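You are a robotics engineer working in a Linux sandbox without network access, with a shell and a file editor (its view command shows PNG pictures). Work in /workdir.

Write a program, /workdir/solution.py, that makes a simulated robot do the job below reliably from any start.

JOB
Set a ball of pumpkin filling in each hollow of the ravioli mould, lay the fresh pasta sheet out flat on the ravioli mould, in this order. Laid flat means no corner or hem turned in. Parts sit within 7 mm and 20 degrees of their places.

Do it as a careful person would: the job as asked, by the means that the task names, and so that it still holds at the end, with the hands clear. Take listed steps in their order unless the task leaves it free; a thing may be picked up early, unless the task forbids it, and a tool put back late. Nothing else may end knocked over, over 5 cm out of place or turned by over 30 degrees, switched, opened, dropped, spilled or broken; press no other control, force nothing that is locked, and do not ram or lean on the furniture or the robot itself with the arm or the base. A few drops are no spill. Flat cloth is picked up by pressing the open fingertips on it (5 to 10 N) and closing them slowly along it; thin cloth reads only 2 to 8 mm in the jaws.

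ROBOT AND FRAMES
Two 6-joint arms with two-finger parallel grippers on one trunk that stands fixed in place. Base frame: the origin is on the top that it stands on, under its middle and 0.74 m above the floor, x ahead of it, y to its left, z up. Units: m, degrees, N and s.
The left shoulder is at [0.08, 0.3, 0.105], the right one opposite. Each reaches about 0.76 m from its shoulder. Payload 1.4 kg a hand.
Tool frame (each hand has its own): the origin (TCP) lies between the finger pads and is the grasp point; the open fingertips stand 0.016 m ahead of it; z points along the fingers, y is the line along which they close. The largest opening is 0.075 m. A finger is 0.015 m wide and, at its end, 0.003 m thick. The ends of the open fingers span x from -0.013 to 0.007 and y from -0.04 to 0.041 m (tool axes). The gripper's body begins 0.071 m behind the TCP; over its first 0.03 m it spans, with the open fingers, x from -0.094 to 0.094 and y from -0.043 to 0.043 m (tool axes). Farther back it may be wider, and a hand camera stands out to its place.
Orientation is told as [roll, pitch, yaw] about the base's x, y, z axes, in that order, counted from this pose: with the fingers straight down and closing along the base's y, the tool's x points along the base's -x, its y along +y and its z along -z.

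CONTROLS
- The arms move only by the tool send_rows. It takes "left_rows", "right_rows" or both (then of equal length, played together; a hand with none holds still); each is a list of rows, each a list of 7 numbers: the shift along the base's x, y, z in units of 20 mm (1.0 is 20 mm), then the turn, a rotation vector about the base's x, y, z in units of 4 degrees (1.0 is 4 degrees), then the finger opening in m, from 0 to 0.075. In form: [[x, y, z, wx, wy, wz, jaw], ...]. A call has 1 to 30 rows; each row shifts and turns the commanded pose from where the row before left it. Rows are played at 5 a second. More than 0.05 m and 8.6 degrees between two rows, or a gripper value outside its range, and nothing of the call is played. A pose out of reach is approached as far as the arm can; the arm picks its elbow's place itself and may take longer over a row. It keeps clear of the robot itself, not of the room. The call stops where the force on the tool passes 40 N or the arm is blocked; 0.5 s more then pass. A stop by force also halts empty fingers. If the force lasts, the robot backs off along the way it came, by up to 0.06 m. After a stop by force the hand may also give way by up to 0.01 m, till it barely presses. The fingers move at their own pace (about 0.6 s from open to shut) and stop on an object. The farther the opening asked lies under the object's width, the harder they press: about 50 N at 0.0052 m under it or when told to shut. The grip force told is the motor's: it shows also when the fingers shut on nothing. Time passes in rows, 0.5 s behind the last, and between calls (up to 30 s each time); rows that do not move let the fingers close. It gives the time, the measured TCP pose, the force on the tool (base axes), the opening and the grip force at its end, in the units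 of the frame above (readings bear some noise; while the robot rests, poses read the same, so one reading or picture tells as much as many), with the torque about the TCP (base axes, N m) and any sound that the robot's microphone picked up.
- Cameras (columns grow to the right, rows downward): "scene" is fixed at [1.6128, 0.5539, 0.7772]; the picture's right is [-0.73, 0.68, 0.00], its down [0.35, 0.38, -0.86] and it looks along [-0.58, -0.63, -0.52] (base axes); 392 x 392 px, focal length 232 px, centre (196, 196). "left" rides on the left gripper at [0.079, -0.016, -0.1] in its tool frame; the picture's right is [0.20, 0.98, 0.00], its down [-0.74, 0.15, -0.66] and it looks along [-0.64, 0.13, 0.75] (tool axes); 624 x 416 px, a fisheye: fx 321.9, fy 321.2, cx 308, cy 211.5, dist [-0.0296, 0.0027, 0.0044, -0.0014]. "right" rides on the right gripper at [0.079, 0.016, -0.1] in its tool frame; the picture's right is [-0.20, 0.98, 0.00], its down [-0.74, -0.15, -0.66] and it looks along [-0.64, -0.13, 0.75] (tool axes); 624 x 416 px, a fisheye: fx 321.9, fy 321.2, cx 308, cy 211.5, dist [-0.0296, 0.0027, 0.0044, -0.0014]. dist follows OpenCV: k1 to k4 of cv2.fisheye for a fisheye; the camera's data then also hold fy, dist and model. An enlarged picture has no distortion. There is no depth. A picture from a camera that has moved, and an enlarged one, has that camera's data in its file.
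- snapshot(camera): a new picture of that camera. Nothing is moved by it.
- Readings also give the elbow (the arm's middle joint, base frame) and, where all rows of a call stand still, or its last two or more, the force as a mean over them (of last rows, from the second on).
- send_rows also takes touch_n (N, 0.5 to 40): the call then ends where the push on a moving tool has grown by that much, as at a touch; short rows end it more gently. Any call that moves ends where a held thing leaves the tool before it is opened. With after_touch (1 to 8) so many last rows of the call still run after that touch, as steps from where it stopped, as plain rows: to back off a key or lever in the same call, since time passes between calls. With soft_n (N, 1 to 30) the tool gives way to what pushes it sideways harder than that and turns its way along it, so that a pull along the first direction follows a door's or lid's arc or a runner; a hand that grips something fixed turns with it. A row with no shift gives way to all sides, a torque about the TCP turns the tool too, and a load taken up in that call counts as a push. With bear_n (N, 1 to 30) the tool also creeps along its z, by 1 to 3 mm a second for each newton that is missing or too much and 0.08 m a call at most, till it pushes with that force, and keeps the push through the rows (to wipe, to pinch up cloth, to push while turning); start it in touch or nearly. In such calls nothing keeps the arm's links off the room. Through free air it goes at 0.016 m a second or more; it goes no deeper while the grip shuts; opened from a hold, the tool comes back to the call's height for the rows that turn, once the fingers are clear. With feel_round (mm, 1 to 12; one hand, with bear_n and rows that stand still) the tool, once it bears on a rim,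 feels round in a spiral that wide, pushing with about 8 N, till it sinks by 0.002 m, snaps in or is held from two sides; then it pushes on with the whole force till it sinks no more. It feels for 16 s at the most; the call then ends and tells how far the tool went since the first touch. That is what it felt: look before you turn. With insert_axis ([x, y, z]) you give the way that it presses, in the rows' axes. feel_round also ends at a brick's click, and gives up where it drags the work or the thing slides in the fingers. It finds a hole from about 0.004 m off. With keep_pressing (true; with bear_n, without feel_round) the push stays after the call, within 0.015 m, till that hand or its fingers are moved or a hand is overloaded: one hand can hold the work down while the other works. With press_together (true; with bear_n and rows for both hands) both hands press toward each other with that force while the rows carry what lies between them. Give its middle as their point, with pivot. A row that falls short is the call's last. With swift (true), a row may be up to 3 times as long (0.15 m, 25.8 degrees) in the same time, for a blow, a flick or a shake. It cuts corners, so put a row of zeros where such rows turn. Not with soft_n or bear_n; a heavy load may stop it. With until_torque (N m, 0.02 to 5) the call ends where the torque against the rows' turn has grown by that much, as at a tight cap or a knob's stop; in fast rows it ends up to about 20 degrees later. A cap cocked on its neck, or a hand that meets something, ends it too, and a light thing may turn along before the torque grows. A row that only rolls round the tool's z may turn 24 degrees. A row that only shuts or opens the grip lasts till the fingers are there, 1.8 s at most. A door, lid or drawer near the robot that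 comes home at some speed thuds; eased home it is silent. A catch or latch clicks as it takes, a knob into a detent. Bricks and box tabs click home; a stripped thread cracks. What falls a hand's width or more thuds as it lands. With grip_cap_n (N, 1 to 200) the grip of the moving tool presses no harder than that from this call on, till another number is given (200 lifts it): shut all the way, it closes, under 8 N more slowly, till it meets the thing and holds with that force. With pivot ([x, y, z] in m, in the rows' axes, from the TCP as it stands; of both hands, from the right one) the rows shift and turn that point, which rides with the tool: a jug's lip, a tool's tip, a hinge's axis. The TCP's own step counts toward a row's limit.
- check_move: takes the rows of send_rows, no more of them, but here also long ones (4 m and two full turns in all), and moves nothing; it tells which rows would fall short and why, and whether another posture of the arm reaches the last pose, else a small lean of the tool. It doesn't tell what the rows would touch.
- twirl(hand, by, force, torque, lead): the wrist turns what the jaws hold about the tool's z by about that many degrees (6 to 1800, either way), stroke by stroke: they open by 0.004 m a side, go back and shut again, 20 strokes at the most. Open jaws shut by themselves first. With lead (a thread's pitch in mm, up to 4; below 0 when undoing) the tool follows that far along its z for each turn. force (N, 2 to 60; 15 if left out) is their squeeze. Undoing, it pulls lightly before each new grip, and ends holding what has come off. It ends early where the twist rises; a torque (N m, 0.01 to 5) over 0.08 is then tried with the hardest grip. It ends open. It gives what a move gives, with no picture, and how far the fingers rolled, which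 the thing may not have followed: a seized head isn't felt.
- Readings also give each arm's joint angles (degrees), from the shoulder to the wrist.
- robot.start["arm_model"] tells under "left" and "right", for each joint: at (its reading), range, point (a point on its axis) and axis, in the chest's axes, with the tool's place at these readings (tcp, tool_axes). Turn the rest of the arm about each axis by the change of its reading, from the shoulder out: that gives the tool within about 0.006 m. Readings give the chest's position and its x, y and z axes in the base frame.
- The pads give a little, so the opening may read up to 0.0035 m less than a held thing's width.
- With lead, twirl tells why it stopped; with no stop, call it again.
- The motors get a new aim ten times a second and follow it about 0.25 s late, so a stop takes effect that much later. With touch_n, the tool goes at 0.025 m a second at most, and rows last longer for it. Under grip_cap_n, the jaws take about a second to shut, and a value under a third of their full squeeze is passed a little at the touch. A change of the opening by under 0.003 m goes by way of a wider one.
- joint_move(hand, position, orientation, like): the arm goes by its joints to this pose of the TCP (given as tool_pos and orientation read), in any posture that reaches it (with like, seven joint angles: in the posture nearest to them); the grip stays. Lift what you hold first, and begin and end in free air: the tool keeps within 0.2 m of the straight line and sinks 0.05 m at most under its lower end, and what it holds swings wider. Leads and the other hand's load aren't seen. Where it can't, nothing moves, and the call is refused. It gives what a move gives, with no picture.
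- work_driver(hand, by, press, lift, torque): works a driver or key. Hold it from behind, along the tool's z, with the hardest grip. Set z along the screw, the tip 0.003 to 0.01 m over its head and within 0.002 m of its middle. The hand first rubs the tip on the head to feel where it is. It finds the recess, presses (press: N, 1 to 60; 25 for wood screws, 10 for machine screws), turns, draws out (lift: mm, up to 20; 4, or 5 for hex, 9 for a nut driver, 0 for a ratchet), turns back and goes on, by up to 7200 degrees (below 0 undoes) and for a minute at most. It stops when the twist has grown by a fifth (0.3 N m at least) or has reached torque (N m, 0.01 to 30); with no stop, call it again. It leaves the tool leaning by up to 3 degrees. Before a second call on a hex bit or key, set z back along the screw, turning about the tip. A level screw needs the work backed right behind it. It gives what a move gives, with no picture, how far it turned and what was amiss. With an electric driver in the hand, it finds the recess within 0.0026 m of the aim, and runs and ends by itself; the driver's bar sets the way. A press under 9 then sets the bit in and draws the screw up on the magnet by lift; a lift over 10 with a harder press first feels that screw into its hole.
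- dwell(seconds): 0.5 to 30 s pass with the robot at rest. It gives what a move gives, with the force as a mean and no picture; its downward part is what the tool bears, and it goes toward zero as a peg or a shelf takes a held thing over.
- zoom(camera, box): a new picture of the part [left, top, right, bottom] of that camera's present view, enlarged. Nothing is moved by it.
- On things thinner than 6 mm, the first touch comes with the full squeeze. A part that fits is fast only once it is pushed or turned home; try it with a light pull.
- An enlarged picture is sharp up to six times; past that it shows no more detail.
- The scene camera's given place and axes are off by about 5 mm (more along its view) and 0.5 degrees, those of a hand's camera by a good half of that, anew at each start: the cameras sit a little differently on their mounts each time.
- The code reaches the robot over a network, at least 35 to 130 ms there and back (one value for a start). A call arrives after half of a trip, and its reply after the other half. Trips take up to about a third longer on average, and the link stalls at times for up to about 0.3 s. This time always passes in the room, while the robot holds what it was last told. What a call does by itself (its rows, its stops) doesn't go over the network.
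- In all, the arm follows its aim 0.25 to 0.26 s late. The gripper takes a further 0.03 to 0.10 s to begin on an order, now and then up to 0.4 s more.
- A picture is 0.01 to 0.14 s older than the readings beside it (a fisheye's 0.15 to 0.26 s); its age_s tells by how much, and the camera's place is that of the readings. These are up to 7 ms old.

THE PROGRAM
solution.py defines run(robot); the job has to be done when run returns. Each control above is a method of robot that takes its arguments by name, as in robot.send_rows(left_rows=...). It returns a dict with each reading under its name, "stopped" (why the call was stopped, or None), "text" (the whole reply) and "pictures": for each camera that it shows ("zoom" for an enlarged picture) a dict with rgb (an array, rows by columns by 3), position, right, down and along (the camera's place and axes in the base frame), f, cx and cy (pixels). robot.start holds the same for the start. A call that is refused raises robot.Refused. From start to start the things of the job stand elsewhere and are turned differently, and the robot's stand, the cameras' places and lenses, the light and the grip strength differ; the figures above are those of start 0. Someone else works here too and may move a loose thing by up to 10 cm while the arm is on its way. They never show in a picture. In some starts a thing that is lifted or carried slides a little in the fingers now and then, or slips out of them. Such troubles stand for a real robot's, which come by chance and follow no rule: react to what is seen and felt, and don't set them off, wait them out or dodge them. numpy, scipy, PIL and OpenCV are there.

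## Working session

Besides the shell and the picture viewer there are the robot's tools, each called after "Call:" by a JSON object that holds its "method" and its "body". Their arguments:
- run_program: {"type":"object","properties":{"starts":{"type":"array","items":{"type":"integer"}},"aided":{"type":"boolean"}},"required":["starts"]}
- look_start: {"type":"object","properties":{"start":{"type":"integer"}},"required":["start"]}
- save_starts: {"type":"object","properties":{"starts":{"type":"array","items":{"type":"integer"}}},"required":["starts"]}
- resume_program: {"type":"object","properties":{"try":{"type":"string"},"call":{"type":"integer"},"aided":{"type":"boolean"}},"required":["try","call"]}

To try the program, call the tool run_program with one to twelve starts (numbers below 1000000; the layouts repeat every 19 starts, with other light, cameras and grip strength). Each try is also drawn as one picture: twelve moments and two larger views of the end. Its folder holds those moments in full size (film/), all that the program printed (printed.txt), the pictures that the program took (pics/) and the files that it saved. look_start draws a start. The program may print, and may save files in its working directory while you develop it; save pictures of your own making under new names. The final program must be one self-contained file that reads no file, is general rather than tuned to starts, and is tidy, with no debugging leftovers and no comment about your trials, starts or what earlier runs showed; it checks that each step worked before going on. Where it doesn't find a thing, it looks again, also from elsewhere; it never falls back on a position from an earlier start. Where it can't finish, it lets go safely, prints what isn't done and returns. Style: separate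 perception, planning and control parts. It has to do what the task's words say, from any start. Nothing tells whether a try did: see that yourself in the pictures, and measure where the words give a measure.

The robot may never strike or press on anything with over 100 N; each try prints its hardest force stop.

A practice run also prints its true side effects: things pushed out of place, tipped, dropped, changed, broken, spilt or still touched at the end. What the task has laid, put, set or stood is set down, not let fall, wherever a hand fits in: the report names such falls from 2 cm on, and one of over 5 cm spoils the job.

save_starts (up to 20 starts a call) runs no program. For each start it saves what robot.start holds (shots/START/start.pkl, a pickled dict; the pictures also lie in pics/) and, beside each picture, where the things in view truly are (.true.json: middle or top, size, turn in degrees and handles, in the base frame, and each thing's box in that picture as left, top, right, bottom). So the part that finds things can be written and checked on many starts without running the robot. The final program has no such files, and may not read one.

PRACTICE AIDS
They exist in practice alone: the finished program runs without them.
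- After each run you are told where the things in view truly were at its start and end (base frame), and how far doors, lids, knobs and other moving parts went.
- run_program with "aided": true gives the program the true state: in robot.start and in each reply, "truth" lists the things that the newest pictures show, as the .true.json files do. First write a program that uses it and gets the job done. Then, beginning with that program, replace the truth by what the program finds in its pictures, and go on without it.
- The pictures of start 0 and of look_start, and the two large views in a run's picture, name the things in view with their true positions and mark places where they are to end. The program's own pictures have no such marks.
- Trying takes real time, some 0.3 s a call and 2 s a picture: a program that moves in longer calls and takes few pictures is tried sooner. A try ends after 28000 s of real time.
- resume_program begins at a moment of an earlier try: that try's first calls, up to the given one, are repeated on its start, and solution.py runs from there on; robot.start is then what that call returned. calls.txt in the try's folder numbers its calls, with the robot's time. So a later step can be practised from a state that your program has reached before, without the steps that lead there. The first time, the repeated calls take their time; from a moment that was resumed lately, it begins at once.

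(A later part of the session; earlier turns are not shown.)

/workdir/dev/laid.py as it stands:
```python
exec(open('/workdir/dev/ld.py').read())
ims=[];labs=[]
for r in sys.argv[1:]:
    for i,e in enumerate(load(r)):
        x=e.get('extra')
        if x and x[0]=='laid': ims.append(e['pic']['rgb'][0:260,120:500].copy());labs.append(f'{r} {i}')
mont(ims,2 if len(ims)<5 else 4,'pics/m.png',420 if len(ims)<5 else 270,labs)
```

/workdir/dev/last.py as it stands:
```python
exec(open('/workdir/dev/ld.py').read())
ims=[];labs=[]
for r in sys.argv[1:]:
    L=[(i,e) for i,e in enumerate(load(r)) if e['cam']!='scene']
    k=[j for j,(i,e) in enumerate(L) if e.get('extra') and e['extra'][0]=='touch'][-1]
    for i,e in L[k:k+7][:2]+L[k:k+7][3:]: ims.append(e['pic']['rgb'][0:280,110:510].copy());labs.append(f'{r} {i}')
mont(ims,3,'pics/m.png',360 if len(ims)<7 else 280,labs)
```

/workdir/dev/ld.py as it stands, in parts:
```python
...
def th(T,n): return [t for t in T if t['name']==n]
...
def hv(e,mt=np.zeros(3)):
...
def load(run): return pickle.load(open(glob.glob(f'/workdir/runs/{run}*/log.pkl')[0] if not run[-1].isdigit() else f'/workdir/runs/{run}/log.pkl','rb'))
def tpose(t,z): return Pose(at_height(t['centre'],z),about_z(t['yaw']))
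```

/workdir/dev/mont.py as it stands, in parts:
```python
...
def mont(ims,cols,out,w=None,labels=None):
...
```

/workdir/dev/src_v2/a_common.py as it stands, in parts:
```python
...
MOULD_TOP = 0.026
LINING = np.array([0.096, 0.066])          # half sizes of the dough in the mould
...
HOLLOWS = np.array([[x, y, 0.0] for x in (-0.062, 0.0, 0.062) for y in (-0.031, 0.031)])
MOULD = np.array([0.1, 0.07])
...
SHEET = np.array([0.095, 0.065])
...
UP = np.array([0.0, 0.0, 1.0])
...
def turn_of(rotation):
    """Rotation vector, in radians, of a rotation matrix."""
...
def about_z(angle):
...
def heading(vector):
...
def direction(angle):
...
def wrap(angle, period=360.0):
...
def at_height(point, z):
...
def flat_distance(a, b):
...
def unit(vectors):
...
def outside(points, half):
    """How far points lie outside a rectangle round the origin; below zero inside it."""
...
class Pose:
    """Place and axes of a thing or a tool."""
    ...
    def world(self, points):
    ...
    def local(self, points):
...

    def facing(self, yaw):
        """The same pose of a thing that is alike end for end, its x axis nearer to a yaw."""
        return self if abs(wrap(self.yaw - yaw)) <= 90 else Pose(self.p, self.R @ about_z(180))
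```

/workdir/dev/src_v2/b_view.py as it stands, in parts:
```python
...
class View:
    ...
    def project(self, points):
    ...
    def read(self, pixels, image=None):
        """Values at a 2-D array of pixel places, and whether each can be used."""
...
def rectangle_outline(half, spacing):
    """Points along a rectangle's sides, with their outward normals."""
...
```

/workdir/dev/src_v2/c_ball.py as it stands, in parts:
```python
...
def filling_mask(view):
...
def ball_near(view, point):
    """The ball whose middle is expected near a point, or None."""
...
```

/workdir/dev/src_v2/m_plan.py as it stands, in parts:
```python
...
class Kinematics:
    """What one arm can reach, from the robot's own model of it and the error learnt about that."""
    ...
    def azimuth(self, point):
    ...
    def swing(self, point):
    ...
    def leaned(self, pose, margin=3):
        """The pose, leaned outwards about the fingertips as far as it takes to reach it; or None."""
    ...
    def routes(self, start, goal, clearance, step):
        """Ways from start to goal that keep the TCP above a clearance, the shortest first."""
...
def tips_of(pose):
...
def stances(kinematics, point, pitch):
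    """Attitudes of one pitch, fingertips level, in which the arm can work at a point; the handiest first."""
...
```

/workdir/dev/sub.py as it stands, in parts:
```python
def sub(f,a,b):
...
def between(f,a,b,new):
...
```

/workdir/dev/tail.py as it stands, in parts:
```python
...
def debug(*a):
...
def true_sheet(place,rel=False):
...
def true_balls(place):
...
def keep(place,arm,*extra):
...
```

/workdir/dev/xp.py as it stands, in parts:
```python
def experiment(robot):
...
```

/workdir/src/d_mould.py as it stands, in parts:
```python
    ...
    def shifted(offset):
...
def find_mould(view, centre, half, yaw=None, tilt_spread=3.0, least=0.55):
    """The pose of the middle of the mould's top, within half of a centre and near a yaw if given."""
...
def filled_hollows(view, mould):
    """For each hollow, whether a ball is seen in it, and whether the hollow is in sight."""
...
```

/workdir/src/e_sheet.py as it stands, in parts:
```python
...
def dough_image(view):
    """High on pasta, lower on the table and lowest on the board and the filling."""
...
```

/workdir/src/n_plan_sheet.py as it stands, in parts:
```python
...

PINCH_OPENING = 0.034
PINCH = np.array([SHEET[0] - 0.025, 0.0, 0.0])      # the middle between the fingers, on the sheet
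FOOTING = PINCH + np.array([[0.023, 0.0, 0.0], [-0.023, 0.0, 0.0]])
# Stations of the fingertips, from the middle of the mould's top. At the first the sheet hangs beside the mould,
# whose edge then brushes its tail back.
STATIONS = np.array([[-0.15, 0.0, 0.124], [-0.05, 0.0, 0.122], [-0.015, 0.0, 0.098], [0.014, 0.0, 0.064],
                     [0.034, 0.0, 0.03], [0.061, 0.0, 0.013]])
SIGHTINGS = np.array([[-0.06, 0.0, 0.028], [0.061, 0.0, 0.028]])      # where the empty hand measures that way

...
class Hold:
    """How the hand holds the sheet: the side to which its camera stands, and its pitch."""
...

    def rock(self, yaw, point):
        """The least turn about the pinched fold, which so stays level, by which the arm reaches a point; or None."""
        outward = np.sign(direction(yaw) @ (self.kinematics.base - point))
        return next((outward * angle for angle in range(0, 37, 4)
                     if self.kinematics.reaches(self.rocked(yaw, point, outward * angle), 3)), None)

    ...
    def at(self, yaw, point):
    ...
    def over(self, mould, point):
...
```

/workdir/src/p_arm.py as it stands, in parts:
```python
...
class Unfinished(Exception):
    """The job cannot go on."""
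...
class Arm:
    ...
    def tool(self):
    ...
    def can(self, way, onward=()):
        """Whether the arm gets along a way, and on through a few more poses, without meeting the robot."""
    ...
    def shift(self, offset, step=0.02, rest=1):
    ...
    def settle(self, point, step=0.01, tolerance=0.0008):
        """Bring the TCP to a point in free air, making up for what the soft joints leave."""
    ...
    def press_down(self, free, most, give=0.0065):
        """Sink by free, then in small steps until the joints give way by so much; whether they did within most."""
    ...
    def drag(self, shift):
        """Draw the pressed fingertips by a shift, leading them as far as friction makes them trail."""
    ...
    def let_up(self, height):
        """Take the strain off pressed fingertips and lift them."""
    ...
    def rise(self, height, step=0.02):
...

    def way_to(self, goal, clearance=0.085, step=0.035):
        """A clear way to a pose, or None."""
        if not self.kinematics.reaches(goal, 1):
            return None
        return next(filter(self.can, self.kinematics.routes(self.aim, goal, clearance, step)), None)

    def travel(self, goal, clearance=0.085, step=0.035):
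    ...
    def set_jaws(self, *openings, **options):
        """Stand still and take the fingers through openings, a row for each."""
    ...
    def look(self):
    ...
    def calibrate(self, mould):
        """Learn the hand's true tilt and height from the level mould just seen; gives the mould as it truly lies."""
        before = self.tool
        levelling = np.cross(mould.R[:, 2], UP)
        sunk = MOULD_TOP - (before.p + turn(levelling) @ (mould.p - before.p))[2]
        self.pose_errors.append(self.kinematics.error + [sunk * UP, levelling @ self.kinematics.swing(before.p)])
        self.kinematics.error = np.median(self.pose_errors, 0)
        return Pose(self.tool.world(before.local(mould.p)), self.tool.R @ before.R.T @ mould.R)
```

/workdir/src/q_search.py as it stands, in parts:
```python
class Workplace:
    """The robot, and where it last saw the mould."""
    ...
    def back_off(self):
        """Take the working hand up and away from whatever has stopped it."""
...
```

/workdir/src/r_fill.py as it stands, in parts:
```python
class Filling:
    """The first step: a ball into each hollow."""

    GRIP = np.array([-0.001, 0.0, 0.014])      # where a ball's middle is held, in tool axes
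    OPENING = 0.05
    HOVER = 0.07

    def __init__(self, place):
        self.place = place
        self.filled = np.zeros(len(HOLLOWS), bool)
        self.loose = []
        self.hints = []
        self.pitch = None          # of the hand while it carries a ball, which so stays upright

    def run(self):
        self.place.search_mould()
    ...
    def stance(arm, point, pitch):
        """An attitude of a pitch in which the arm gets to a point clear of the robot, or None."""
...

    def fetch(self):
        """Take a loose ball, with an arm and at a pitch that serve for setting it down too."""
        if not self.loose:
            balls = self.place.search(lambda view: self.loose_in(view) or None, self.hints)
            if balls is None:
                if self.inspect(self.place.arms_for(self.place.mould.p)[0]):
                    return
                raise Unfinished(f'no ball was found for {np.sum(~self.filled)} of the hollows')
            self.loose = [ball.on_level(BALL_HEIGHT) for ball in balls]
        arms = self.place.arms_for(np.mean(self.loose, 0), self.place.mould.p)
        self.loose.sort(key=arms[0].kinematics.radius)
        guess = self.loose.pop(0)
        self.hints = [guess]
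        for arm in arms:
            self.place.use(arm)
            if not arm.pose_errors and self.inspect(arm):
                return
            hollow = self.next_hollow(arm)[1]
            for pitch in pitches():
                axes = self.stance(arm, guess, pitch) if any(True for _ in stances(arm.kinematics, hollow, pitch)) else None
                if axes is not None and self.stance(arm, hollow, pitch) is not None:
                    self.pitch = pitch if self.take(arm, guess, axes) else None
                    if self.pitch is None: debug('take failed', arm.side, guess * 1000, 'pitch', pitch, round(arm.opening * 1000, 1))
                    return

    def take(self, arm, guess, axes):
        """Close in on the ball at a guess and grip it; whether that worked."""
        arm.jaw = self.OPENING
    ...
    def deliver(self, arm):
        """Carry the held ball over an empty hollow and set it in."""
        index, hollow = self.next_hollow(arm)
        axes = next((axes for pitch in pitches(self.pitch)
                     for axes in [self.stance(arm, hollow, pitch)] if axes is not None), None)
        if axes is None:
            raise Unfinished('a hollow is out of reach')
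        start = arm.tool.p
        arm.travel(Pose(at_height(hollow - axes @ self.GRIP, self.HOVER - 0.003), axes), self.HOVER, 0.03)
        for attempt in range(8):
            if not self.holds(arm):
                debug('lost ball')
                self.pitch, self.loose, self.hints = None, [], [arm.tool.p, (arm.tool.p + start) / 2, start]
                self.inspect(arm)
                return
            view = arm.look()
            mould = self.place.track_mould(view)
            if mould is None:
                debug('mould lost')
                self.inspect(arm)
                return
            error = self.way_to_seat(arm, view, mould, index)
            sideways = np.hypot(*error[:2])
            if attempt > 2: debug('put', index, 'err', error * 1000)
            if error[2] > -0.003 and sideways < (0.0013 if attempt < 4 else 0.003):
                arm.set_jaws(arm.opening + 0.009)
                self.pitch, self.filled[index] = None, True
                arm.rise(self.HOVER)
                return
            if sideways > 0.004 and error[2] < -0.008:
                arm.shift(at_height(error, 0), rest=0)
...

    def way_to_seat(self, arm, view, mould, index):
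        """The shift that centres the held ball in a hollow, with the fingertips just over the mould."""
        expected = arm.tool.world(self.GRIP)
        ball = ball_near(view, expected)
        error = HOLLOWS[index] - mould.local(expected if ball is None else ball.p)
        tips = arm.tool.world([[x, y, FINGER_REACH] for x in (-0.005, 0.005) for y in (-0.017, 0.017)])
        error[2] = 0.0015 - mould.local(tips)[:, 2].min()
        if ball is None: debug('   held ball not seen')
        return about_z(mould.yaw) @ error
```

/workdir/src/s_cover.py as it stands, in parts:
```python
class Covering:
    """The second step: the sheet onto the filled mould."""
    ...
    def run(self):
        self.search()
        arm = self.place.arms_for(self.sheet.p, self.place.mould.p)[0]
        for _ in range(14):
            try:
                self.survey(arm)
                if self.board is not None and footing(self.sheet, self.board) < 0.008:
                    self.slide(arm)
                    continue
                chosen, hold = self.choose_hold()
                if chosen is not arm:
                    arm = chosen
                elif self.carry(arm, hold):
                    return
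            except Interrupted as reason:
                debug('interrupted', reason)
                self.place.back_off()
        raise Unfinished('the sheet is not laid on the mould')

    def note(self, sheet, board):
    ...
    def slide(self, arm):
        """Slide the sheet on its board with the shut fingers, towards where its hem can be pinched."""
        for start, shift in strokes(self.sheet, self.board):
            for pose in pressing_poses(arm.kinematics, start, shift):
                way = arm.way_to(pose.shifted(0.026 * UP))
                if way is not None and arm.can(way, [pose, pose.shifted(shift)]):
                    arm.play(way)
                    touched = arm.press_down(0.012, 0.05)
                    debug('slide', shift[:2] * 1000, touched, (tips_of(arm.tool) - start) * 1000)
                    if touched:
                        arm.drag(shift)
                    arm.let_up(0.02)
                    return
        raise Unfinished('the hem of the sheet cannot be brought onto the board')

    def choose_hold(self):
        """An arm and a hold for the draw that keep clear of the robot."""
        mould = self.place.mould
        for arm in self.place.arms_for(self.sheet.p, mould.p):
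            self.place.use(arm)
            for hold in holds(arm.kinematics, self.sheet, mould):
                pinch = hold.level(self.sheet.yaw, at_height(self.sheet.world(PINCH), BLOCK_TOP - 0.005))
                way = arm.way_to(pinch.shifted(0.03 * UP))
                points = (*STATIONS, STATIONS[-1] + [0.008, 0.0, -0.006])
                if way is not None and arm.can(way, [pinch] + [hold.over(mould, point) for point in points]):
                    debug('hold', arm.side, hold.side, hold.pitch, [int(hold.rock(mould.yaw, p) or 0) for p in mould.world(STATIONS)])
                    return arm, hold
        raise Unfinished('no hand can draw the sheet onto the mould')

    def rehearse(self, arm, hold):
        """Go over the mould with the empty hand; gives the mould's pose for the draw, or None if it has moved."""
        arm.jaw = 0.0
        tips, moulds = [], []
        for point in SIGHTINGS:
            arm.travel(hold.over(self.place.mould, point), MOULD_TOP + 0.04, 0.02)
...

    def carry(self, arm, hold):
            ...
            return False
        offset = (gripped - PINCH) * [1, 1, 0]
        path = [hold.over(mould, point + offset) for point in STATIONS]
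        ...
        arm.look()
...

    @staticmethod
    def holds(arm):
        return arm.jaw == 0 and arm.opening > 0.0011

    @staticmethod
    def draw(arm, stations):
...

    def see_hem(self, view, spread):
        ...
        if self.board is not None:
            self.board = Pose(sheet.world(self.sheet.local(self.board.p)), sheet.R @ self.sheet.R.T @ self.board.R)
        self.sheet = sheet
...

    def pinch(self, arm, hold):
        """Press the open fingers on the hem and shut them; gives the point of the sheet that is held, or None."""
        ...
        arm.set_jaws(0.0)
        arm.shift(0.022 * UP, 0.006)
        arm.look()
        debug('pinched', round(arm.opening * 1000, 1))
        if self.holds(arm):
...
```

```bash
cd /workdir; cat > src/f_cover.py <<'E'

# ------------------------------------------------- the sheet on the mould

LAID = np.array([0.092, 0.063])       # half sizes of the sheet as it lies over the balls
HEM_HEIGHT = np.array([0.002, 0.004])  # of its short and its long hems over the mould


def dough_beyond(view, dough, mould, axis, sign):
    """How far dough reaches past one side of the mould's lining; None if that side is out of sight."""
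    offsets = np.arange(-0.01, 0.06, 0.0005)
    points = np.zeros((41, len(offsets), 3))
    points[..., axis] = sign * (LINING[axis] + offsets)
    points[..., 1 - axis] = np.linspace(-0.8, 0.8, 41)[:, None] * LINING[1 - axis]
    points[..., 2] = HEM_HEIGHT[axis]
    values, seen = view.read(view.project(mould.world(points)), dough)
    values = values[seen[:, offsets < 0.03].all(1)]
    if len(values) < 10:
        return None
    profile = np.median(values, 0)
    inside = np.median(profile[offsets < -0.005])
    table = min(np.median(profile[(offsets > 0.015) & (offsets < 0.03)]), inside - 0.05)
    bare = (profile < (inside + table) / 2) & (offsets > -0.005)
    return offsets[bare.argmax()] if bare.any() else offsets[-1]


def sheet_offset(view, mould):
    """How far the sheet lies off the middle of the mould, in its axes; None if the mould is not seen covered.

    Sheet and lining are of one colour, so an offset shows only once the sheet reaches past the lining.
    """
    dough = dough_image(view)
    beyond = [[dough_beyond(view, dough, mould, axis, sign) for sign in (-1, 1)] for axis in (0, 1)]
    return beyond
E
cat > dev/t5.py <<'E'
exec(open('/workdir/dev/ld.py').read())
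for run in sys.argv[1:]:
    L=load(run);ref=None
    for i,e in enumerate(L):
        T=e['truth'] or []
        for t in th(T,'ravioli mould'):
            if 'centre' in t: TM=tpose(t,MOULD_TOP)
        x=e.get('extra')
        if x and x[0]=='reference': ref=e
        if not x or x[0]!='laid': continue
        m=Pose(*x[1]);v=hv(e);S=th(T,'fresh pasta sheet')[0];tm=TM.facing(m.yaw)
        B=lambda v: np.array([[dough_beyond(v,dough_image(v),m,a,s) for s in (-1,1)] for a in (0,1)],float).ravel()*1000
        print(run,i,'true',tm.local(np.array(S['centre']))[:2]*1000,'beyond',B(v),'bare',B(hv(ref)),'cam',m.local(v.camera.p)*1000)
E
python3 dev/t5.py 020_start9 021_start0 021_start1 021_start3 026_start3
```

```text
020_start9 22 true [4.3 1.3] beyond [-1.5 -2.   nan  0.5] bare [-2. -2. nan  1.] cam [-17.9 116.3 213.6]
021_start0 50 true [0. 0.] beyond [-3.   0.   1.   3.5] bare [-2.5 -1.5  1.  -4.5] cam [  21.5 -120.6  208.9]
021_start1 57 true [-4.  -0.3] beyond [-0.5 -2.5  nan  1. ] bare [-2.  -2.   nan  0.5] cam [-14.  106.6 211.4]
021_start3 45 true [-3.6 -0.4] beyond [ 0.  -1.5  1.5  0. ] bare [-2.  -2.   1.  -4.5] cam [  20.2 -124.   204.8]
026_start3 22 true [ 1.8 -3.7] beyond [-2.  -1.5  7.  -4. ] bare [-2.  -2.   1.  -4.5] cam [  18.1 -124.3  208.9]
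```

```bash
cd /workdir; cat > src/f_cover.py <<'E'

# ------------------------------------------------- the sheet on the mould

LAID = np.array([0.092, 0.063])        # half sizes of the sheet as it lies over the balls
HEM_HEIGHT = 0.006                     # of a long hem over the mould, borne up by the balls


def dough_beyond(view, dough, mould, axis, sign):
    """How far dough reaches past one side of the mould's lining, at the height of that; None if not seen."""
    offsets = np.arange(-0.014, 0.05, 0.0005)
    points = np.zeros((41, len(offsets), 3))
    points[..., axis] = sign * (LINING[axis] + offsets)
    points[..., 1 - axis] = np.linspace(-0.85, 0.85, 41)[:, None] * LINING[1 - axis]
    values, seen = view.read(view.project(mould.world(points)), dough)
    lines = seen[:, offsets < 0.016].all(1)
    if lines.sum() < 10:
        return None
    values, seen = values[lines], seen[lines]
    inside = np.median(values[:, offsets < -0.009], 1, keepdims=True)
    table = np.minimum(np.median(values[seen & (offsets > 0.012)]), inside - 0.05)
    bare = (values < (inside + table) / 2) & (offsets > -0.009) | ~seen
    bare[:, -1] = True
    return float(np.mean(np.percentile(offsets[bare.argmax(1)], [30, 50, 70])))


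def sheet_offset(view, mould):
    """How far the sheet lies off the middle of the mould, in its axes; None if the mould is not seen covered.

    Sheet and lining are of one colour, so an offset shows only once the sheet reaches past the lining.
    """
    covered, seen = filled_hollows(view, mould)
    dough = dough_image(view)
    beyond = [[dough_beyond(view, dough, mould, axis, sign) for sign in (-1, 1)] for axis in (0, 1)]
    debug('beyond', np.array(beyond, float).ravel() * 1000, covered.astype(int))
    return np.zeros(3)
E
python3 - <<'E'
exec(open('dev/sub.py').read())
# plan
between('n_plan_sheet.py',"PINCH_OPENING = ","SIGHTINGS",'''PINCH_OPENING = 0.042
PINCH = np.array([SHEET[0] - 0.029, 0.0, 0.0])      # the middle between the fingers, on the sheet
FOOTING = PINCH + np.array([[0.027, 0.0, 0.0], [-0.027, 0.0, 0.0]])
# Stations of the fingertips, from the middle of the mould's top. At the first the sheet hangs beside the mould,
# whose edge then brushes its tail back.
STATIONS = np.array([[-0.15, 0.0, 0.118], [-0.054, 0.0, 0.116], [-0.021, 0.0, 0.093], [0.006, 0.0, 0.061],
                     [0.026, 0.0, 0.03], [0.052, 0.0, 0.013]])
''')
sub('n_plan_sheet.py',"[0.061, 0.0, 0.028]])","[0.052, 0.0, 0.028]])")
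# arm
sub('p_arm.py','''    def way_to(self, goal, clearance=0.085, step=0.035):
        """A clear way to a pose, or None."""''','''    def way_to(self, goal, clearance=0.085, step=0.035, onward=()):
        """A clear way to a pose from which the arm gets on through a few more, or None."""''')
sub('p_arm.py',"return next(filter(self.can, self.kinematics.routes(self.aim, goal, clearance, step)), None)","return next((way for way in self.kinematics.routes(self.aim, goal, clearance, step)\n                     if self.can(way, onward)), None)")
# balls
between('r_fill.py',"    @staticmethod\n    def stance","    def fetch",'''    def stance(self, arm, point, pitch):
        """An attitude of a pitch in which the arm gets to a point with room to spare from the robot, or None."""
        room = self.ROOMS[self.setbacks % len(self.ROOMS)]
        ways = (-unit(at_height(point, 0)), -direction(arm.kinematics.azimuth(point)))
        spots = [at_height(point + room * way, z) for way in ways for z in (0.06, 0.024)]
        return next((axes for axes in stances(arm.kinematics, point, pitch)
                     if arm.way_to(Pose(at_height(point, 0.024), axes), onward=[Pose(spot, axes) for spot in spots])),
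                    None)

''')
sub('r_fill.py',"""    HOVER = 0.07
""","""    HOVER = 0.07
    ROOMS = (0.012, 0.025, 0.004)              # to spare from the robot's body, tried in turn
""")
sub('r_fill.py',"""        self.hints = []
        self.pitch""","""        self.hints = []
        self.setbacks = 0
        self.pitch""")
sub('r_fill.py',"""                debug('interrupted', reason)
                self.place.back_off()
""","""                debug('interrupted', reason)
                self.setbacks += 1
                self.place.back_off()
""")
sub('r_fill.py',"""                    if self.pitch is None: debug('take failed', arm.side, guess * 1000, 'pitch', pitch, round(arm.opening * 1000, 1))
                    return
""","""                    if self.pitch is None: debug('take failed', arm.side, guess * 1000, 'pitch', pitch, round(arm.opening * 1000, 1))
                    return
        debug('no stance', guess * 1000)
        self.setbacks += 1
""")
sub('r_fill.py',"""        start = arm.tool.p
        arm.travel(""","""        start, grip = arm.tool.p, self.GRIP
        arm.travel(""")
sub('r_fill.py',"""            error = self.way_to_seat(arm, view, mould, index)
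""","""            ball = ball_near(view, arm.tool.world(grip))
            if ball is not None and ball.whole > 0.52:
                grip = arm.tool.local(ball.p)
            error = self.way_to_seat(arm, grip, mould, index)
""")
between('r_fill.py',"    def way_to_seat(","        tips = arm",'''    @staticmethod
    def way_to_seat(arm, grip, mould, index):
        """The shift that centres the held ball in a hollow, with the fingertips just over the mould."""
        error = HOLLOWS[index] - mould.local(arm.tool.world(grip))
''')
sub('r_fill.py',"""        if ball is None: debug('   held ball not seen')
""","")
# cover
sub('s_cover.py',"""                way = arm.way_to(pose.shifted(0.026 * UP))
                if way is not None and arm.can(way, [pose, pose.shifted(shift)]):
""","""                way = arm.way_to(pose.shifted(0.026 * UP), onward=[pose, pose.shifted(shift)])
                if way is not None:
""")
between('s_cover.py',"                way = arm.way_to(pinch.shifted","                    debug('hold'","""                draw = [hold.over(mould, point) for point in (*STATIONS, STATIONS[-1] + [0.008, 0.0, -0.006])]
                if arm.way_to(pinch.shifted(0.03 * UP), onward=[pinch] + draw):
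""")
between('s_cover.py',"        offset = (gripped - PINCH)","    @staticmethod\n    def holds",'''        self.lay(arm, hold, mould, (gripped - PINCH) * [1, 0, 0])
        arm.jaw = 0.0
        arm.travel(outlook)
        offset = sheet_offset(arm.look(), seen)
        keep(place, arm, 'laid', seen)
        debug('laid', true_sheet(place, True), true_balls(place))
        return True

    def lay(self, arm, hold, mould, offset):
        """Take the pinched sheet beside the mould, draw it over that and let it go."""
        for _ in range(4):
            try:
                self.draw(arm, [hold.at(hold.yaw_of(arm.aim), at_height(tips_of(arm.aim), max(tips_of(arm.aim)[2], 0.09))),
                                hold.over(mould, STATIONS[0] + offset)])
                debug('entry', true_sheet(self.place, True), round(arm.opening * 1000, 1))
                moved = self.moved_mould(arm, hold, mould)
                if moved is not None:
                    mould = moved
                    continue
                path = [hold.over(mould, point + offset) for point in STATIONS[1:]]
                self.draw(arm, path)
                arm.settle(path[-1].p)
                break
            except Interrupted as reason:
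                debug('draw interrupted', reason, arm.opening)
                if not self.holds(arm):
                    raise
        else:
            raise Unfinished('the sheet could not be drawn over the mould')
        debug('end', (mould.local(tips_of(arm.tool)) - offset) * 1000, round(arm.opening * 1000, 1))
        arm.look()
        arm.set_jaws(*np.linspace(0, PINCH_OPENING + 0.006, 6)[1:])
        arm.look()
        arm.rise(0.09, 0.01)

    @staticmethod
    def moved_mould(arm, hold, mould):
        """The mould's new pose for the draw, if it is seen to have been moved."""
        seen = find_mould(arm.look(), mould.p, 0.15, least=0.4)
        if seen is None:
            debug('   mould not seen at entry')
            return None
        tips = tips_of(arm.tool)
        now = Pose(at_height(tips + about_z(-hold.skew) @ (seen.p - tips), mould.p[2]),
                   about_z(seen.facing(mould.yaw).yaw - hold.skew))
        debug('   mould at entry', mould.local(now.p) * 1000, round(wrap(now.yaw - mould.yaw), 1))
        return now if flat_distance(now.p, mould.p) > 0.015 or abs(wrap(now.yaw - mould.yaw)) > 6 else None

''')
sub('n_plan_sheet.py','''    def rock(self''','''    def yaw_of(self, pose):
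        """The yaw of the sheet that a hand holds in a pose."""
        return heading(pose.R[:, 1]) - 90 - 90 * self.side

    def rock(self''')
sub('s_cover.py',"""        arm.shift(0.022 * UP, 0.006)
        arm.look()
""","""        arm.shift(0.022 * UP, 0.006)
        arm.look()
""")
E
dev/build.sh dev/xs.py
```

```text
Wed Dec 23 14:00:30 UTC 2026
```

Call:
{"method": "resume_program", "body": {"try": "021_start3", "call": 189, "aided": true}}

```text
start 3: the program ran to its end; ended at 292 s after 57 calls; force stops 0; side effects: none; picture: runs/027_start3/film.png
truly, at the start (base frame, m): ravioli mould middle [0.387, 0.072, 0.013], turned 50.0 degrees; pumpkin filling ball middle [0.254, -0.11, 0.018], turned -117.0 degrees; fresh pasta sheet middle [0.597, 0.286, 0.024], its own corners [[0.575, 0.178, 0.001], [0.711, 0.307, 0.023], [0.617, 0.395, 0.029], [0.49, 0.266, 0.015]], 99% lying open; ravioli mould top [0.387, 0.072, 0.026], turned 50.0 degrees; pasta board middle [0.615, 0.325, 0.014], turned 30.0 degrees; white platter middle [0.18, -0.131, 0.006], turned 45.0 degrees
truly, at the end (base frame, m): ravioli mould middle [0.387, 0.073, 0.013], turned 50.0 degrees; pumpkin filling ball middle [0.452, 0.1, 0.021], turned 103.0 degrees; fresh pasta sheet middle [0.378, 0.083, 0.031], its own corners [[0.394, -0.029, 0.026], [0.473, 0.14, 0.024], [0.36, 0.187, 0.01], [0.291, 0.036, 0.032]], 95% lying open; ravioli mould top [0.387, 0.073, 0.026], turned 50.0 degrees; white platter middle [0.18, -0.131, 0.006], turned 45.0 degrees
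```

```bash
cd /workdir; tail -12 runs/027_start3/dbg.txt; python3 dev/last.py 027_start3
```

```text
[12 229s] hold left 1 -28 [0, 0, 0, 0, 0, 0]
[18 239s] lane [386.8  68.2  29.7] -130.1 skew -0.4 [-0.9  0.  -1.2]
[21 242s] survey left [387.6  70.2  25.8] -130.4
[24 247s]    hem [0.2 2.5 0. ] -0.7 0.96
[33 255s]    hem [-1.7 -3.   0. ] 2.2 0.94
[33 255s] touch -4.3 [65.   2.1 13.9] -2.7
[37 262s] pinched 2.7
[39 268s] entry TRUE [-152,-5,63] [[-121,69,108],[-208,20,-25],[-119,-73,-10],[-109,-39,105]] 0.3 top 0.159 2.7
[40 268s]    mould at entry [-5.  -0.4  0. ] -0.1
[44 279s] end [51.9  0.2 12.4] 2.7
[51 285s] beyond [ 0.5 -0.5 15.3  2.3] [0 0 0 0 0 0]
[52 285s] laid TRUE [-2,-13,5] [[74,71,0],[-107,23,-2],[-70,-94,-16],[90,-50,6]] 0.95 top 0.05 0,-1,z21,t0
```

View /workdir/pics/m.png

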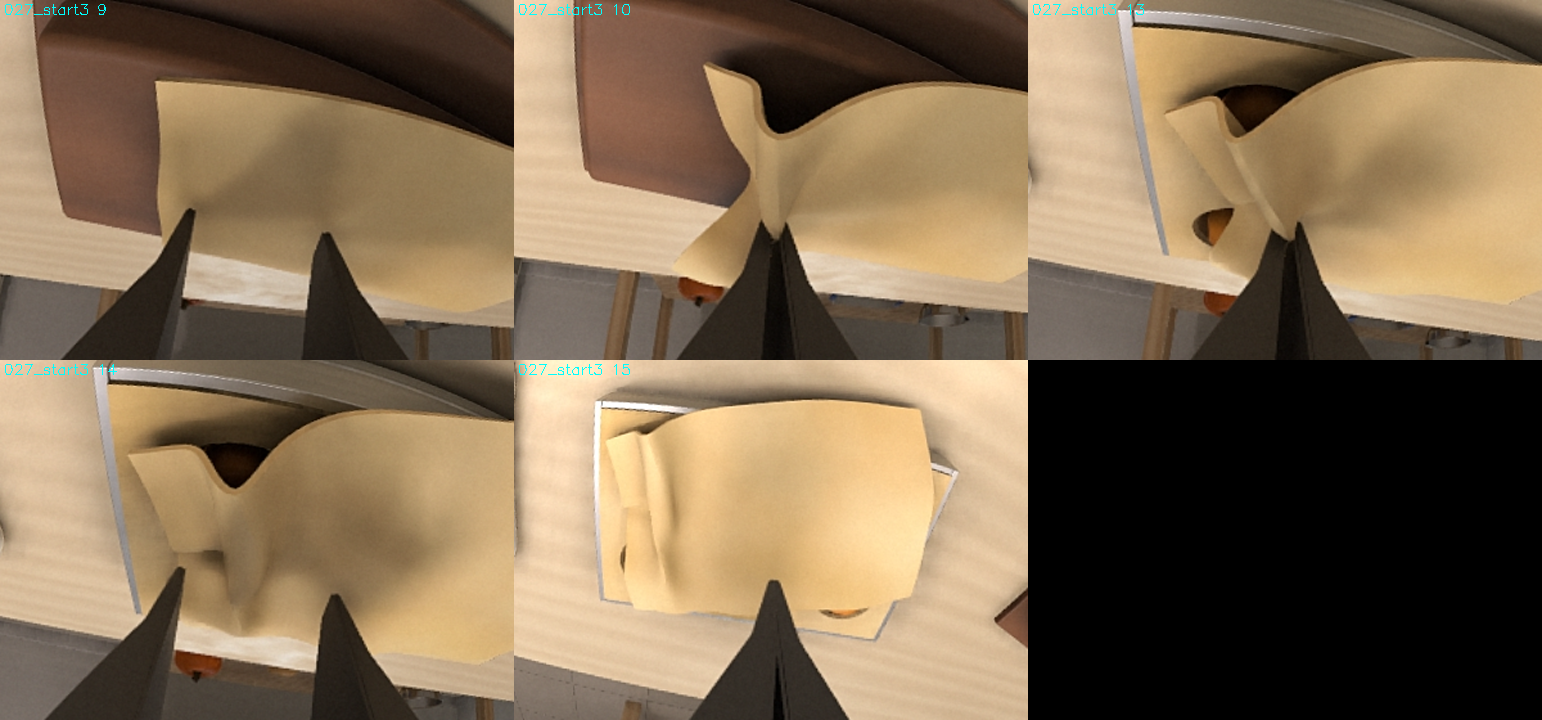

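```bash
cd /workdir; python3 - <<'E'
exec(open('/workdir/dev/ld.py').read())
ims=[];labs=[]
for r,i in (('027_start3',13),('026_start3',20),('021_start0',48),('021_start1',55),('020_start9',20),('018_start12',23)):
    ims.append(load(r)[i]['pic']['rgb'][:330].copy());labs.append(f'{r} {i}')
mont(ims,3,'pics/m.png',290,labs)
E
```

```text
(no output)
```

View /workdir/pics/m.png

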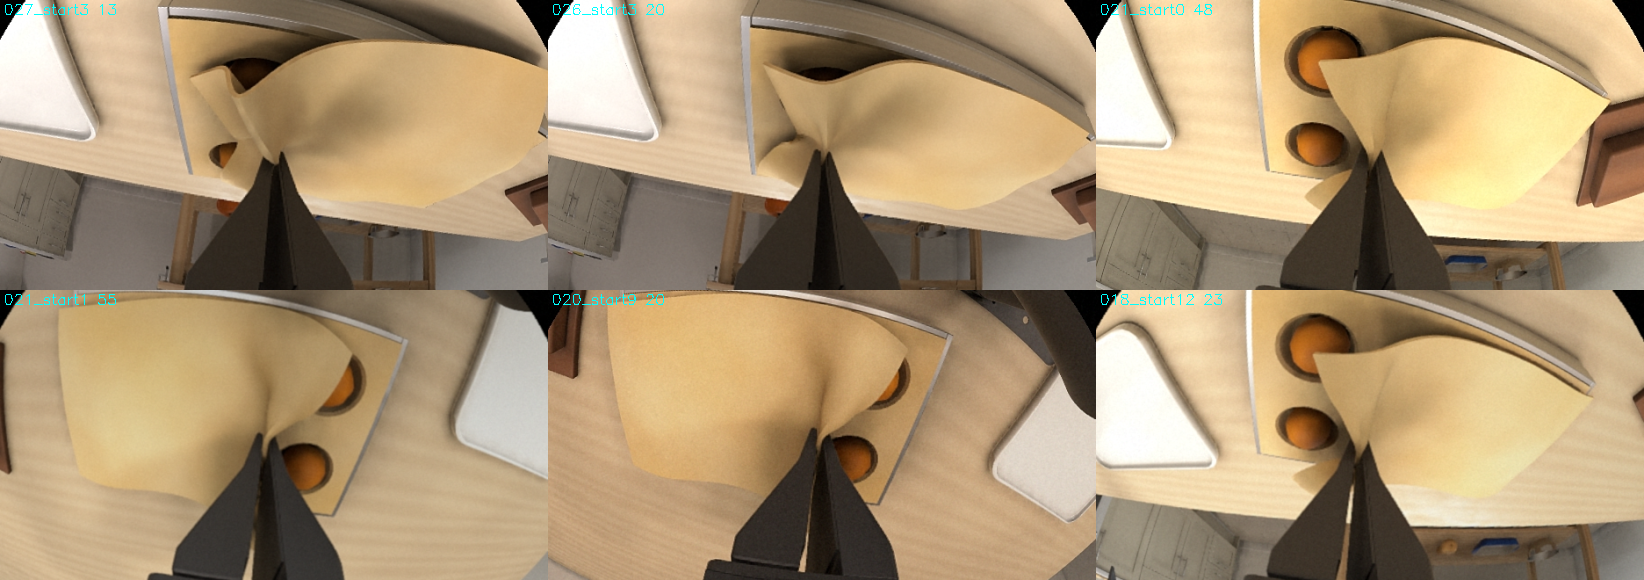

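```bash
cd /workdir; cat > src/f_cover.py <<'E'

# ------------------------------------------------- the sheet on the mould

LAID = np.array([0.092, 0.063])        # half sizes of the sheet as it lies over the balls


def hem_height(points):
    """How high the sheet's hems stand over the mould's top at points in its axes; the balls bear them up."""
    borne = np.interp(np.abs(points[..., 0]), [0.05, 0.09], [0.0065, 0.002])
    return borne - np.interp(outside(points, MOULD), [0.0, 0.015, 0.03, 0.045], [0.0, 0.004, 0.014, 0.028])


def cover_map(view, mould, cell):
    """A map, in the mould's axes, of where a sheet lies on or beside it: 1 for sheet, -1 for none, 0 if unknown.

    The sheet is of one colour with the lining, so before that only a bare ball tells anything.
    """
    steps = np.arange(-0.2, 0.2 + cell / 2, cell)
    cells = np.dstack([*np.meshgrid(steps, steps), np.zeros((len(steps),) * 2)])
    points = cells + hem_height(cells)[..., None] * UP
    pixels = view.project(mould.world(points))
    dough, seen = view.read(pixels, dough_image(view))
    ball = view.read(pixels, filling_mask(view).astype(np.float32))[0] > 0.5
    eye = mould.local(view.camera.p)
    beyond = outside(eye + (points - eye) * eye[2] / (eye - points)[..., 2:], LINING)
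    inner, outer = seen & (beyond < 0) & ~ball, seen & (beyond > 0.015) & (beyond < 0.05)
    if inner.sum() < 500 or outer.sum() < 500:
        return cells, np.zeros_like(dough)
    pasta = np.median(dough[inner])
    table = min(np.percentile(dough[outer], 60), pasta - 0.05)
    cover = np.clip((dough - (pasta + table) / 2) / (0.3 * (pasta - table)), -1, 1)
    return cells, (np.where(beyond > 0.0005, cover, -1.0 * ball) * seen).astype(np.float32)


def sheet_on_mould(view, mould):
    """The pose of the sheet in the mould's axes, and the area in which the picture speaks against it."""
    cell = 0.001
    cells, cover = cover_map(view, mould, cell)
    window = tuple(int(round(2 * half / cell)) | 1 for half in LAID)
    best = -np.inf, None
    for yaw in np.arange(-36, 36.1, 1.0):
        places = cells @ about_z(yaw).T
        pixels = ((places[..., :2] - cells[0, 0, :2]) / cell).astype(np.float32)
        turned = cv2.remap(cover, pixels[..., 0], pixels[..., 1], cv2.INTER_LINEAR)
        area = cv2.boxFilter(turned, -1, window, normalize=False, borderType=cv2.BORDER_CONSTANT) * cell ** 2
        score = area - 0.008 * np.linalg.norm(places, axis=-1) - 4e-6 * abs(yaw)
        at = np.unravel_index(score.argmax(), score.shape)
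        if score[at] > best[0]:
            best = score[at], Pose(places[at], about_z(yaw))
    beyond = outside(best[1].local(cells), LAID)
    amiss = (beyond < -0.003) & (cover < -0.5) | (beyond > 0.005) & (beyond < 0.03) & (cover > 0.5)
    return best[1], amiss.sum() * cell ** 2
E
cat > dev/t5.py <<'E'
exec(open('/workdir/dev/ld.py').read())
ims=[];labs=[]
for run in [a for a in sys.argv[1:] if a[0]!='-']:
    L=load(run)
    for i,e in enumerate(L):
        T=e['truth'] or []
        for t in th(T,'ravioli mould'):
            if 'centre' in t: TM=tpose(t,MOULD_TOP)
        x=e.get('extra')
        if not x or x[0]!='laid': continue
        m=Pose(*x[1]);v=hv(e);S=th(T,'fresh pasta sheet');t0=time.time();s,amiss=sheet_on_mould(v,m);dt=time.time()-t0;tr=''
        if S:
            tm=TM.facing(m.yaw);C=tm.local(np.array(S[0]['own_corners']));tr=f"true {tm.local(np.array(S[0]['centre']))[:2]*1000} {wrap(heading(C[0]+C[3]-C[1]-C[2]),180):.0f} {S[0]['lies_open']} {S[0]['top_z']}"
        print(run,i,'est',s.p[:2]*1000,round(s.yaw),round(amiss*1e6),tr)
        im=e['pic']['rgb'].copy();O=s.world(rectangle_outline(LAID,0.008)[0]);draw(im,v,m.world(O+hem_height(O)[:,None]*UP))
        c=((cover_map(v,m,0.001)[1]+1)*127).astype(np.uint8)[70:330,70:330][::-1]
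        ims.append(np.hstack([im[:260,120:500],np.dstack([c]*3)]));labs.append(f'{run} {i}')
mont(ims[:12],3 if len(ims)>4 else 2,'pics/m.png',220,labs)
E
python3 dev/t5.py 020_start9 021_start0 021_start1 021_start3 026_start3 027_start3; tail -12 runs/027_start3/calls.txt
```

```text
020_start9 22 est [0. 0.] -1 0 true [4.3 1.3] 2 0.96 0.046
021_start0 50 est [0. 0.] 2 0 true [0. 0.] 4 0.96 0.045
021_start1 57 est [ 0. -2.] 0 18 true [-4.  -0.3] 2 0.96 0.046
021_start3 45 est [-2.8 -3.2] 3 7 true [-3.6 -0.4] 3 0.98 0.043
026_start3 22 est [ 0.4 -7. ] 3 9 true [ 1.8 -3.7] 3 0.99 0.043
027_start3 15 est [ -0.7 -17.7] 14 143 true [ -1.9 -13.3] 15 0.95 0.05
235 278.7 s snapshot
236 280.9 s send_rows
237 280.9 s snapshot
238 282.4 s send_rows
239 282.4 s check_move
240 285.2 s send_rows
241 285.2 s snapshot
242 285.4 s zoom
243 285.4 s check_move
244 290.8 s send_rows
245 290.9 s check_move
246 291.8 s send_rows
```

View /workdir/pics/m.png

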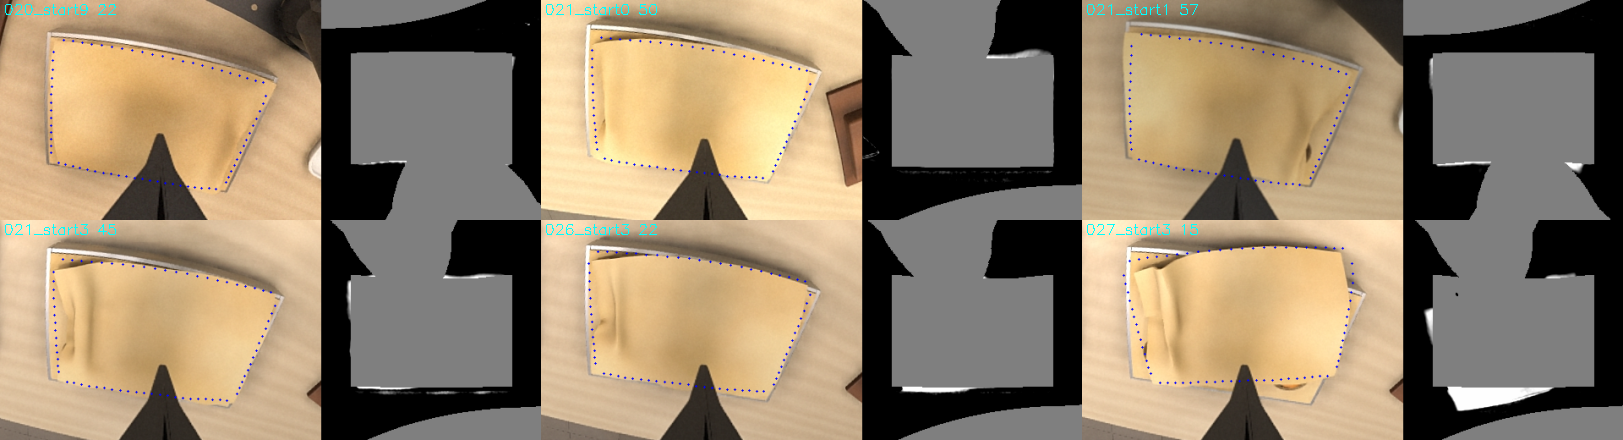

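```bash
cd /workdir; python3 - <<'E'
exec(open('dev/sub.py').read())
sub('f_cover.py',"LAID = np.array([0.092, 0.063]) ","LAID = np.array([0.092, 0.0655])")
between('n_plan_sheet.py',"PINCH_OPENING = ","SIGHTINGS",'''PINCH_OPENING = 0.034
PINCH = np.array([SHEET[0] - 0.025, 0.0, 0.0])      # the middle between the fingers, on the sheet
FOOTING = PINCH + np.array([[0.023, 0.0, 0.0], [-0.023, 0.0, 0.0]])
# Stations of the fingertips, from the middle of the mould's top. At the first the sheet hangs beside the mould,
# whose edge then brushes its tail back.
STATIONS = np.array([[-0.15, 0.0, 0.126], [-0.05, 0.0, 0.122], [-0.015, 0.0, 0.098], [0.014, 0.0, 0.064],
                     [0.034, 0.0, 0.03], [0.06, 0.0, 0.013]])
''')
sub('n_plan_sheet.py',"[0.052, 0.0, 0.028]])","[0.06, 0.0, 0.028]])")
s=open('src/n_plan_sheet.py').read()+'''


def centring_stroke(sheet):
    """A way of a fingertip that draws a laid sheet towards the middle of the mould, as (start, shift) in its axes.

    It keeps between the hollows and near the edge that leads, and works on the end that is farther off.
    """
    x, y, _ = -sheet.p
    if abs(x) > abs(y):
        length = min(abs(x), 0.02)
        return np.sign(x) * np.array([[LAID[0] - 0.014 - abs(x), 0.0, 0.0], [length, 0.0, 0.0]])
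    end = -0.031 if sheet.yaw * y >= 0 else 0.031
    inside = LAID[1] - 0.016 + np.sign(y) * sheet.world([end, 0.0, 0.0])[1]
    return np.array([end, np.sign(y) * inside, 0.0]), np.array([0.0, np.sign(y) * min(1.1 * abs(y), 0.025), 0.0])
'''
open('src/n_plan_sheet.py','w').write(s)
between('s_cover.py',"        self.lay(arm, hold, mould, (gripped","    def lay(",'''        now = self.lay(arm, hold, mould, (gripped - PINCH) * [1, 0, 0])
        return self.centre(arm, hold, now, *(now.carrying(mould, pose) for pose in (outlook, seen)))

    def centre(self, arm, hold, mould, outlook, seen):
        """Look at the laid sheet from an outlook and stroke it to the middle; whether it lies on the mould."""
        arm.jaw = 0.0
        for _ in range(6):
            arm.travel(arm.kinematics.leaned(outlook) or outlook)
            sheet, amiss = sheet_on_mould(arm.look(), seen)
            keep(self.place, arm, 'laid', seen)
            debug('laid', sheet.p[:2] * 1000, round(sheet.yaw), round(amiss * 1e6), true_sheet(self.place, True), true_balls(self.place))
            if np.linalg.norm(sheet.p) < 0.005:
                return True
            start, shift = centring_stroke(sheet)
            arm.travel(hold.over(mould, start + 0.024 * UP), MOULD_TOP + 0.04)
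            if arm.press_down(0.015, 0.04, 0.005):
                debug('nudge', start * 1000, shift * 1000, mould.local(tips_of(arm.tool)) * 1000)
                arm.drag(mould.R @ shift)
                debug('nudged', mould.local(tips_of(arm.tool)) * 1000)
            arm.let_up(0.025)
        return True

''')
sub('s_cover.py',"""        arm.rise(0.09, 0.01)

""","""        arm.rise(0.09, 0.01)
        return mould

""")
sub('s_cover.py','draw it over that and let it go."""','draw it over that and let it go; gives the mould\'s last pose."""')
sub('a_common.py',"    def facing(self",'''    def carrying(self, before, other):
        """Where another pose has come to that rode along while this one came here from before."""
        return Pose(self.world(before.local(other.p)), self.R @ before.R.T @ other.R)

    def facing(self''')
sub('p_arm.py',"return Pose(self.tool.world(before.local(mould.p)), self.tool.R @ before.R.T @ mould.R)","return self.tool.carrying(before, mould)")
sub('s_cover.py',"self.board = Pose(sheet.world(self.sheet.local(self.board.p)), sheet.R @ self.sheet.R.T @ self.board.R)","self.board = sheet.carrying(self.sheet, self.board)")
E
cat > dev/mkxn.py <<'E'
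# experiment that starts at the 'laid' look of a run: mkxn.py RUN
exec(open('/workdir/dev/ld.py').read())
import re
run=sys.argv[1];L=load(run);e=[e for e in L if e.get('extra') and e['extra'][0]=='laid'][0]
k=Kinematics(pickle.load(open('shots/0/start.pkl','rb'))['arm_model']['left'],np.array([0,0,0.105]))
err=np.array([e['true'][0]-e['p'],turn_of(e['true'][1]@e['R'].T)])@k.swing(e['p'])
d=open(f'runs/{run}/dbg.txt').read()
ln=[float(x) for x in re.findall(r'-?\d+\.?\d*',re.findall(r'lane (.*)',d)[-1])]
h=re.findall(r'hold left (-?\d) (-?\d+)',d)[-1]
open('dev/xn.py','w').write(f'''def experiment(robot):
    place=Workplace(robot);arm=place.active=place.arms[0];arm.kinematics.error=np.array({err.tolist()});arm.mount_errors=[np.array({e['mount'].tolist()})]
    seen=place.mould=Pose(np.array({e['extra'][1][0].tolist()}),np.array({e['extra'][1][1].tolist()}))
    c=Covering(place);c.centre(arm,Hold(arm.kinematics,{h[0]},{h[1]},{ln[4]}),Pose(np.array({ln[:3]})/1000,about_z({ln[3]})),arm.aim,seen)
''')
E
python3 dev/mkxn.py 027_start3; dev/build.sh dev/xn.py
```

```text
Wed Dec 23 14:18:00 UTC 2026
```

Call:
{"method": "resume_program", "body": {"try": "027_start3", "call": 241, "aided": true}}

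```text
start 3: the program ran to its end; ended at 336 s after 50 calls; force stops 0; side effects: none; picture: runs/028_start3/film.png
truly, at the start (base frame, m): ravioli mould middle [0.387, 0.072, 0.013], turned 50.0 degrees; pumpkin filling ball middle [0.254, -0.11, 0.018], turned -117.0 degrees; fresh pasta sheet middle [0.597, 0.286, 0.024], its own corners [[0.575, 0.178, 0.001], [0.711, 0.307, 0.023], [0.617, 0.395, 0.029], [0.49, 0.266, 0.015]], 99% lying open; ravioli mould top [0.387, 0.072, 0.026], turned 50.0 degrees; pasta board middle [0.615, 0.325, 0.014], turned 30.0 degrees; white platter middle [0.18, -0.131, 0.006], turned 45.0 degrees
truly, at the end (base frame, m): ravioli mould middle [0.387, 0.073, 0.013], turned 50.0 degrees; fresh pasta sheet middle [0.389, 0.075, 0.032], its own corners [[0.391, -0.039, 0.024], [0.493, 0.118, 0.025], [0.383, 0.184, 0.024], [0.292, 0.037, 0.039]], 99% lying open; ravioli mould top [0.387, 0.073, 0.026], turned 50.0 degrees; white platter middle [0.18, -0.131, 0.006], turned 45.0 degrees; pasta board middle [0.615, 0.325, 0.014], turned 30.0 degrees
```

```bash
cd /workdir; cat runs/028_start3/dbg.txt; python3 dev/laid.py 028_start3
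```

```text
[4 286s] laid [ -1.  -16.7] 14 154 TRUE [-2,-13,5] [[74,71,0],[-107,23,-2],[-70,-94,-16],[90,-50,6]] 0.95 top 0.05 0,-1,z21,t0
[12 296s] nudge [-31.   25.3   0. ] [ 0.  18.4  0. ] [-33.1  24.4   2.2]
[13 298s] nudged [-33.   48.5   2.3]
[18 301s] laid [-4.4  3.6] 6 167 TRUE [-7,7,6] [[77,83,-6],[-108,56,-4],[-85,-70,0],[85,-38,10]] 0.97 top 0.048 1,-0,z21,t0
[26 311s] nudge [73.6  0.   0. ] [4.4 0.  0. ] [73.3  0.8  3. ]
[28 313s] nudged [76.9  3.3  3.5]
[33 317s] laid [-4.1  6.4] 9 244 TRUE [-6,9,6] [[73,87,-9],[-110,54,-4],[-81,-71,0],[90,-33,13]] 0.99 top 0.044 1,-0,z21,t0
[41 327s] nudge [ 31.  -38.2   0. ] [ 0.  -7.1  0. ] [ 28.7 -37.8   2.5]
[44 330s] nudged [ 29.5 -46.4   4.2]
[49 334s] laid [-2.7 -3.3] 6 21 TRUE [-3,0,6] [[83,75,-2],[-103,52,-1],[-82,-74,-2],[89,-50,13]] 0.99 top 0.046 
```

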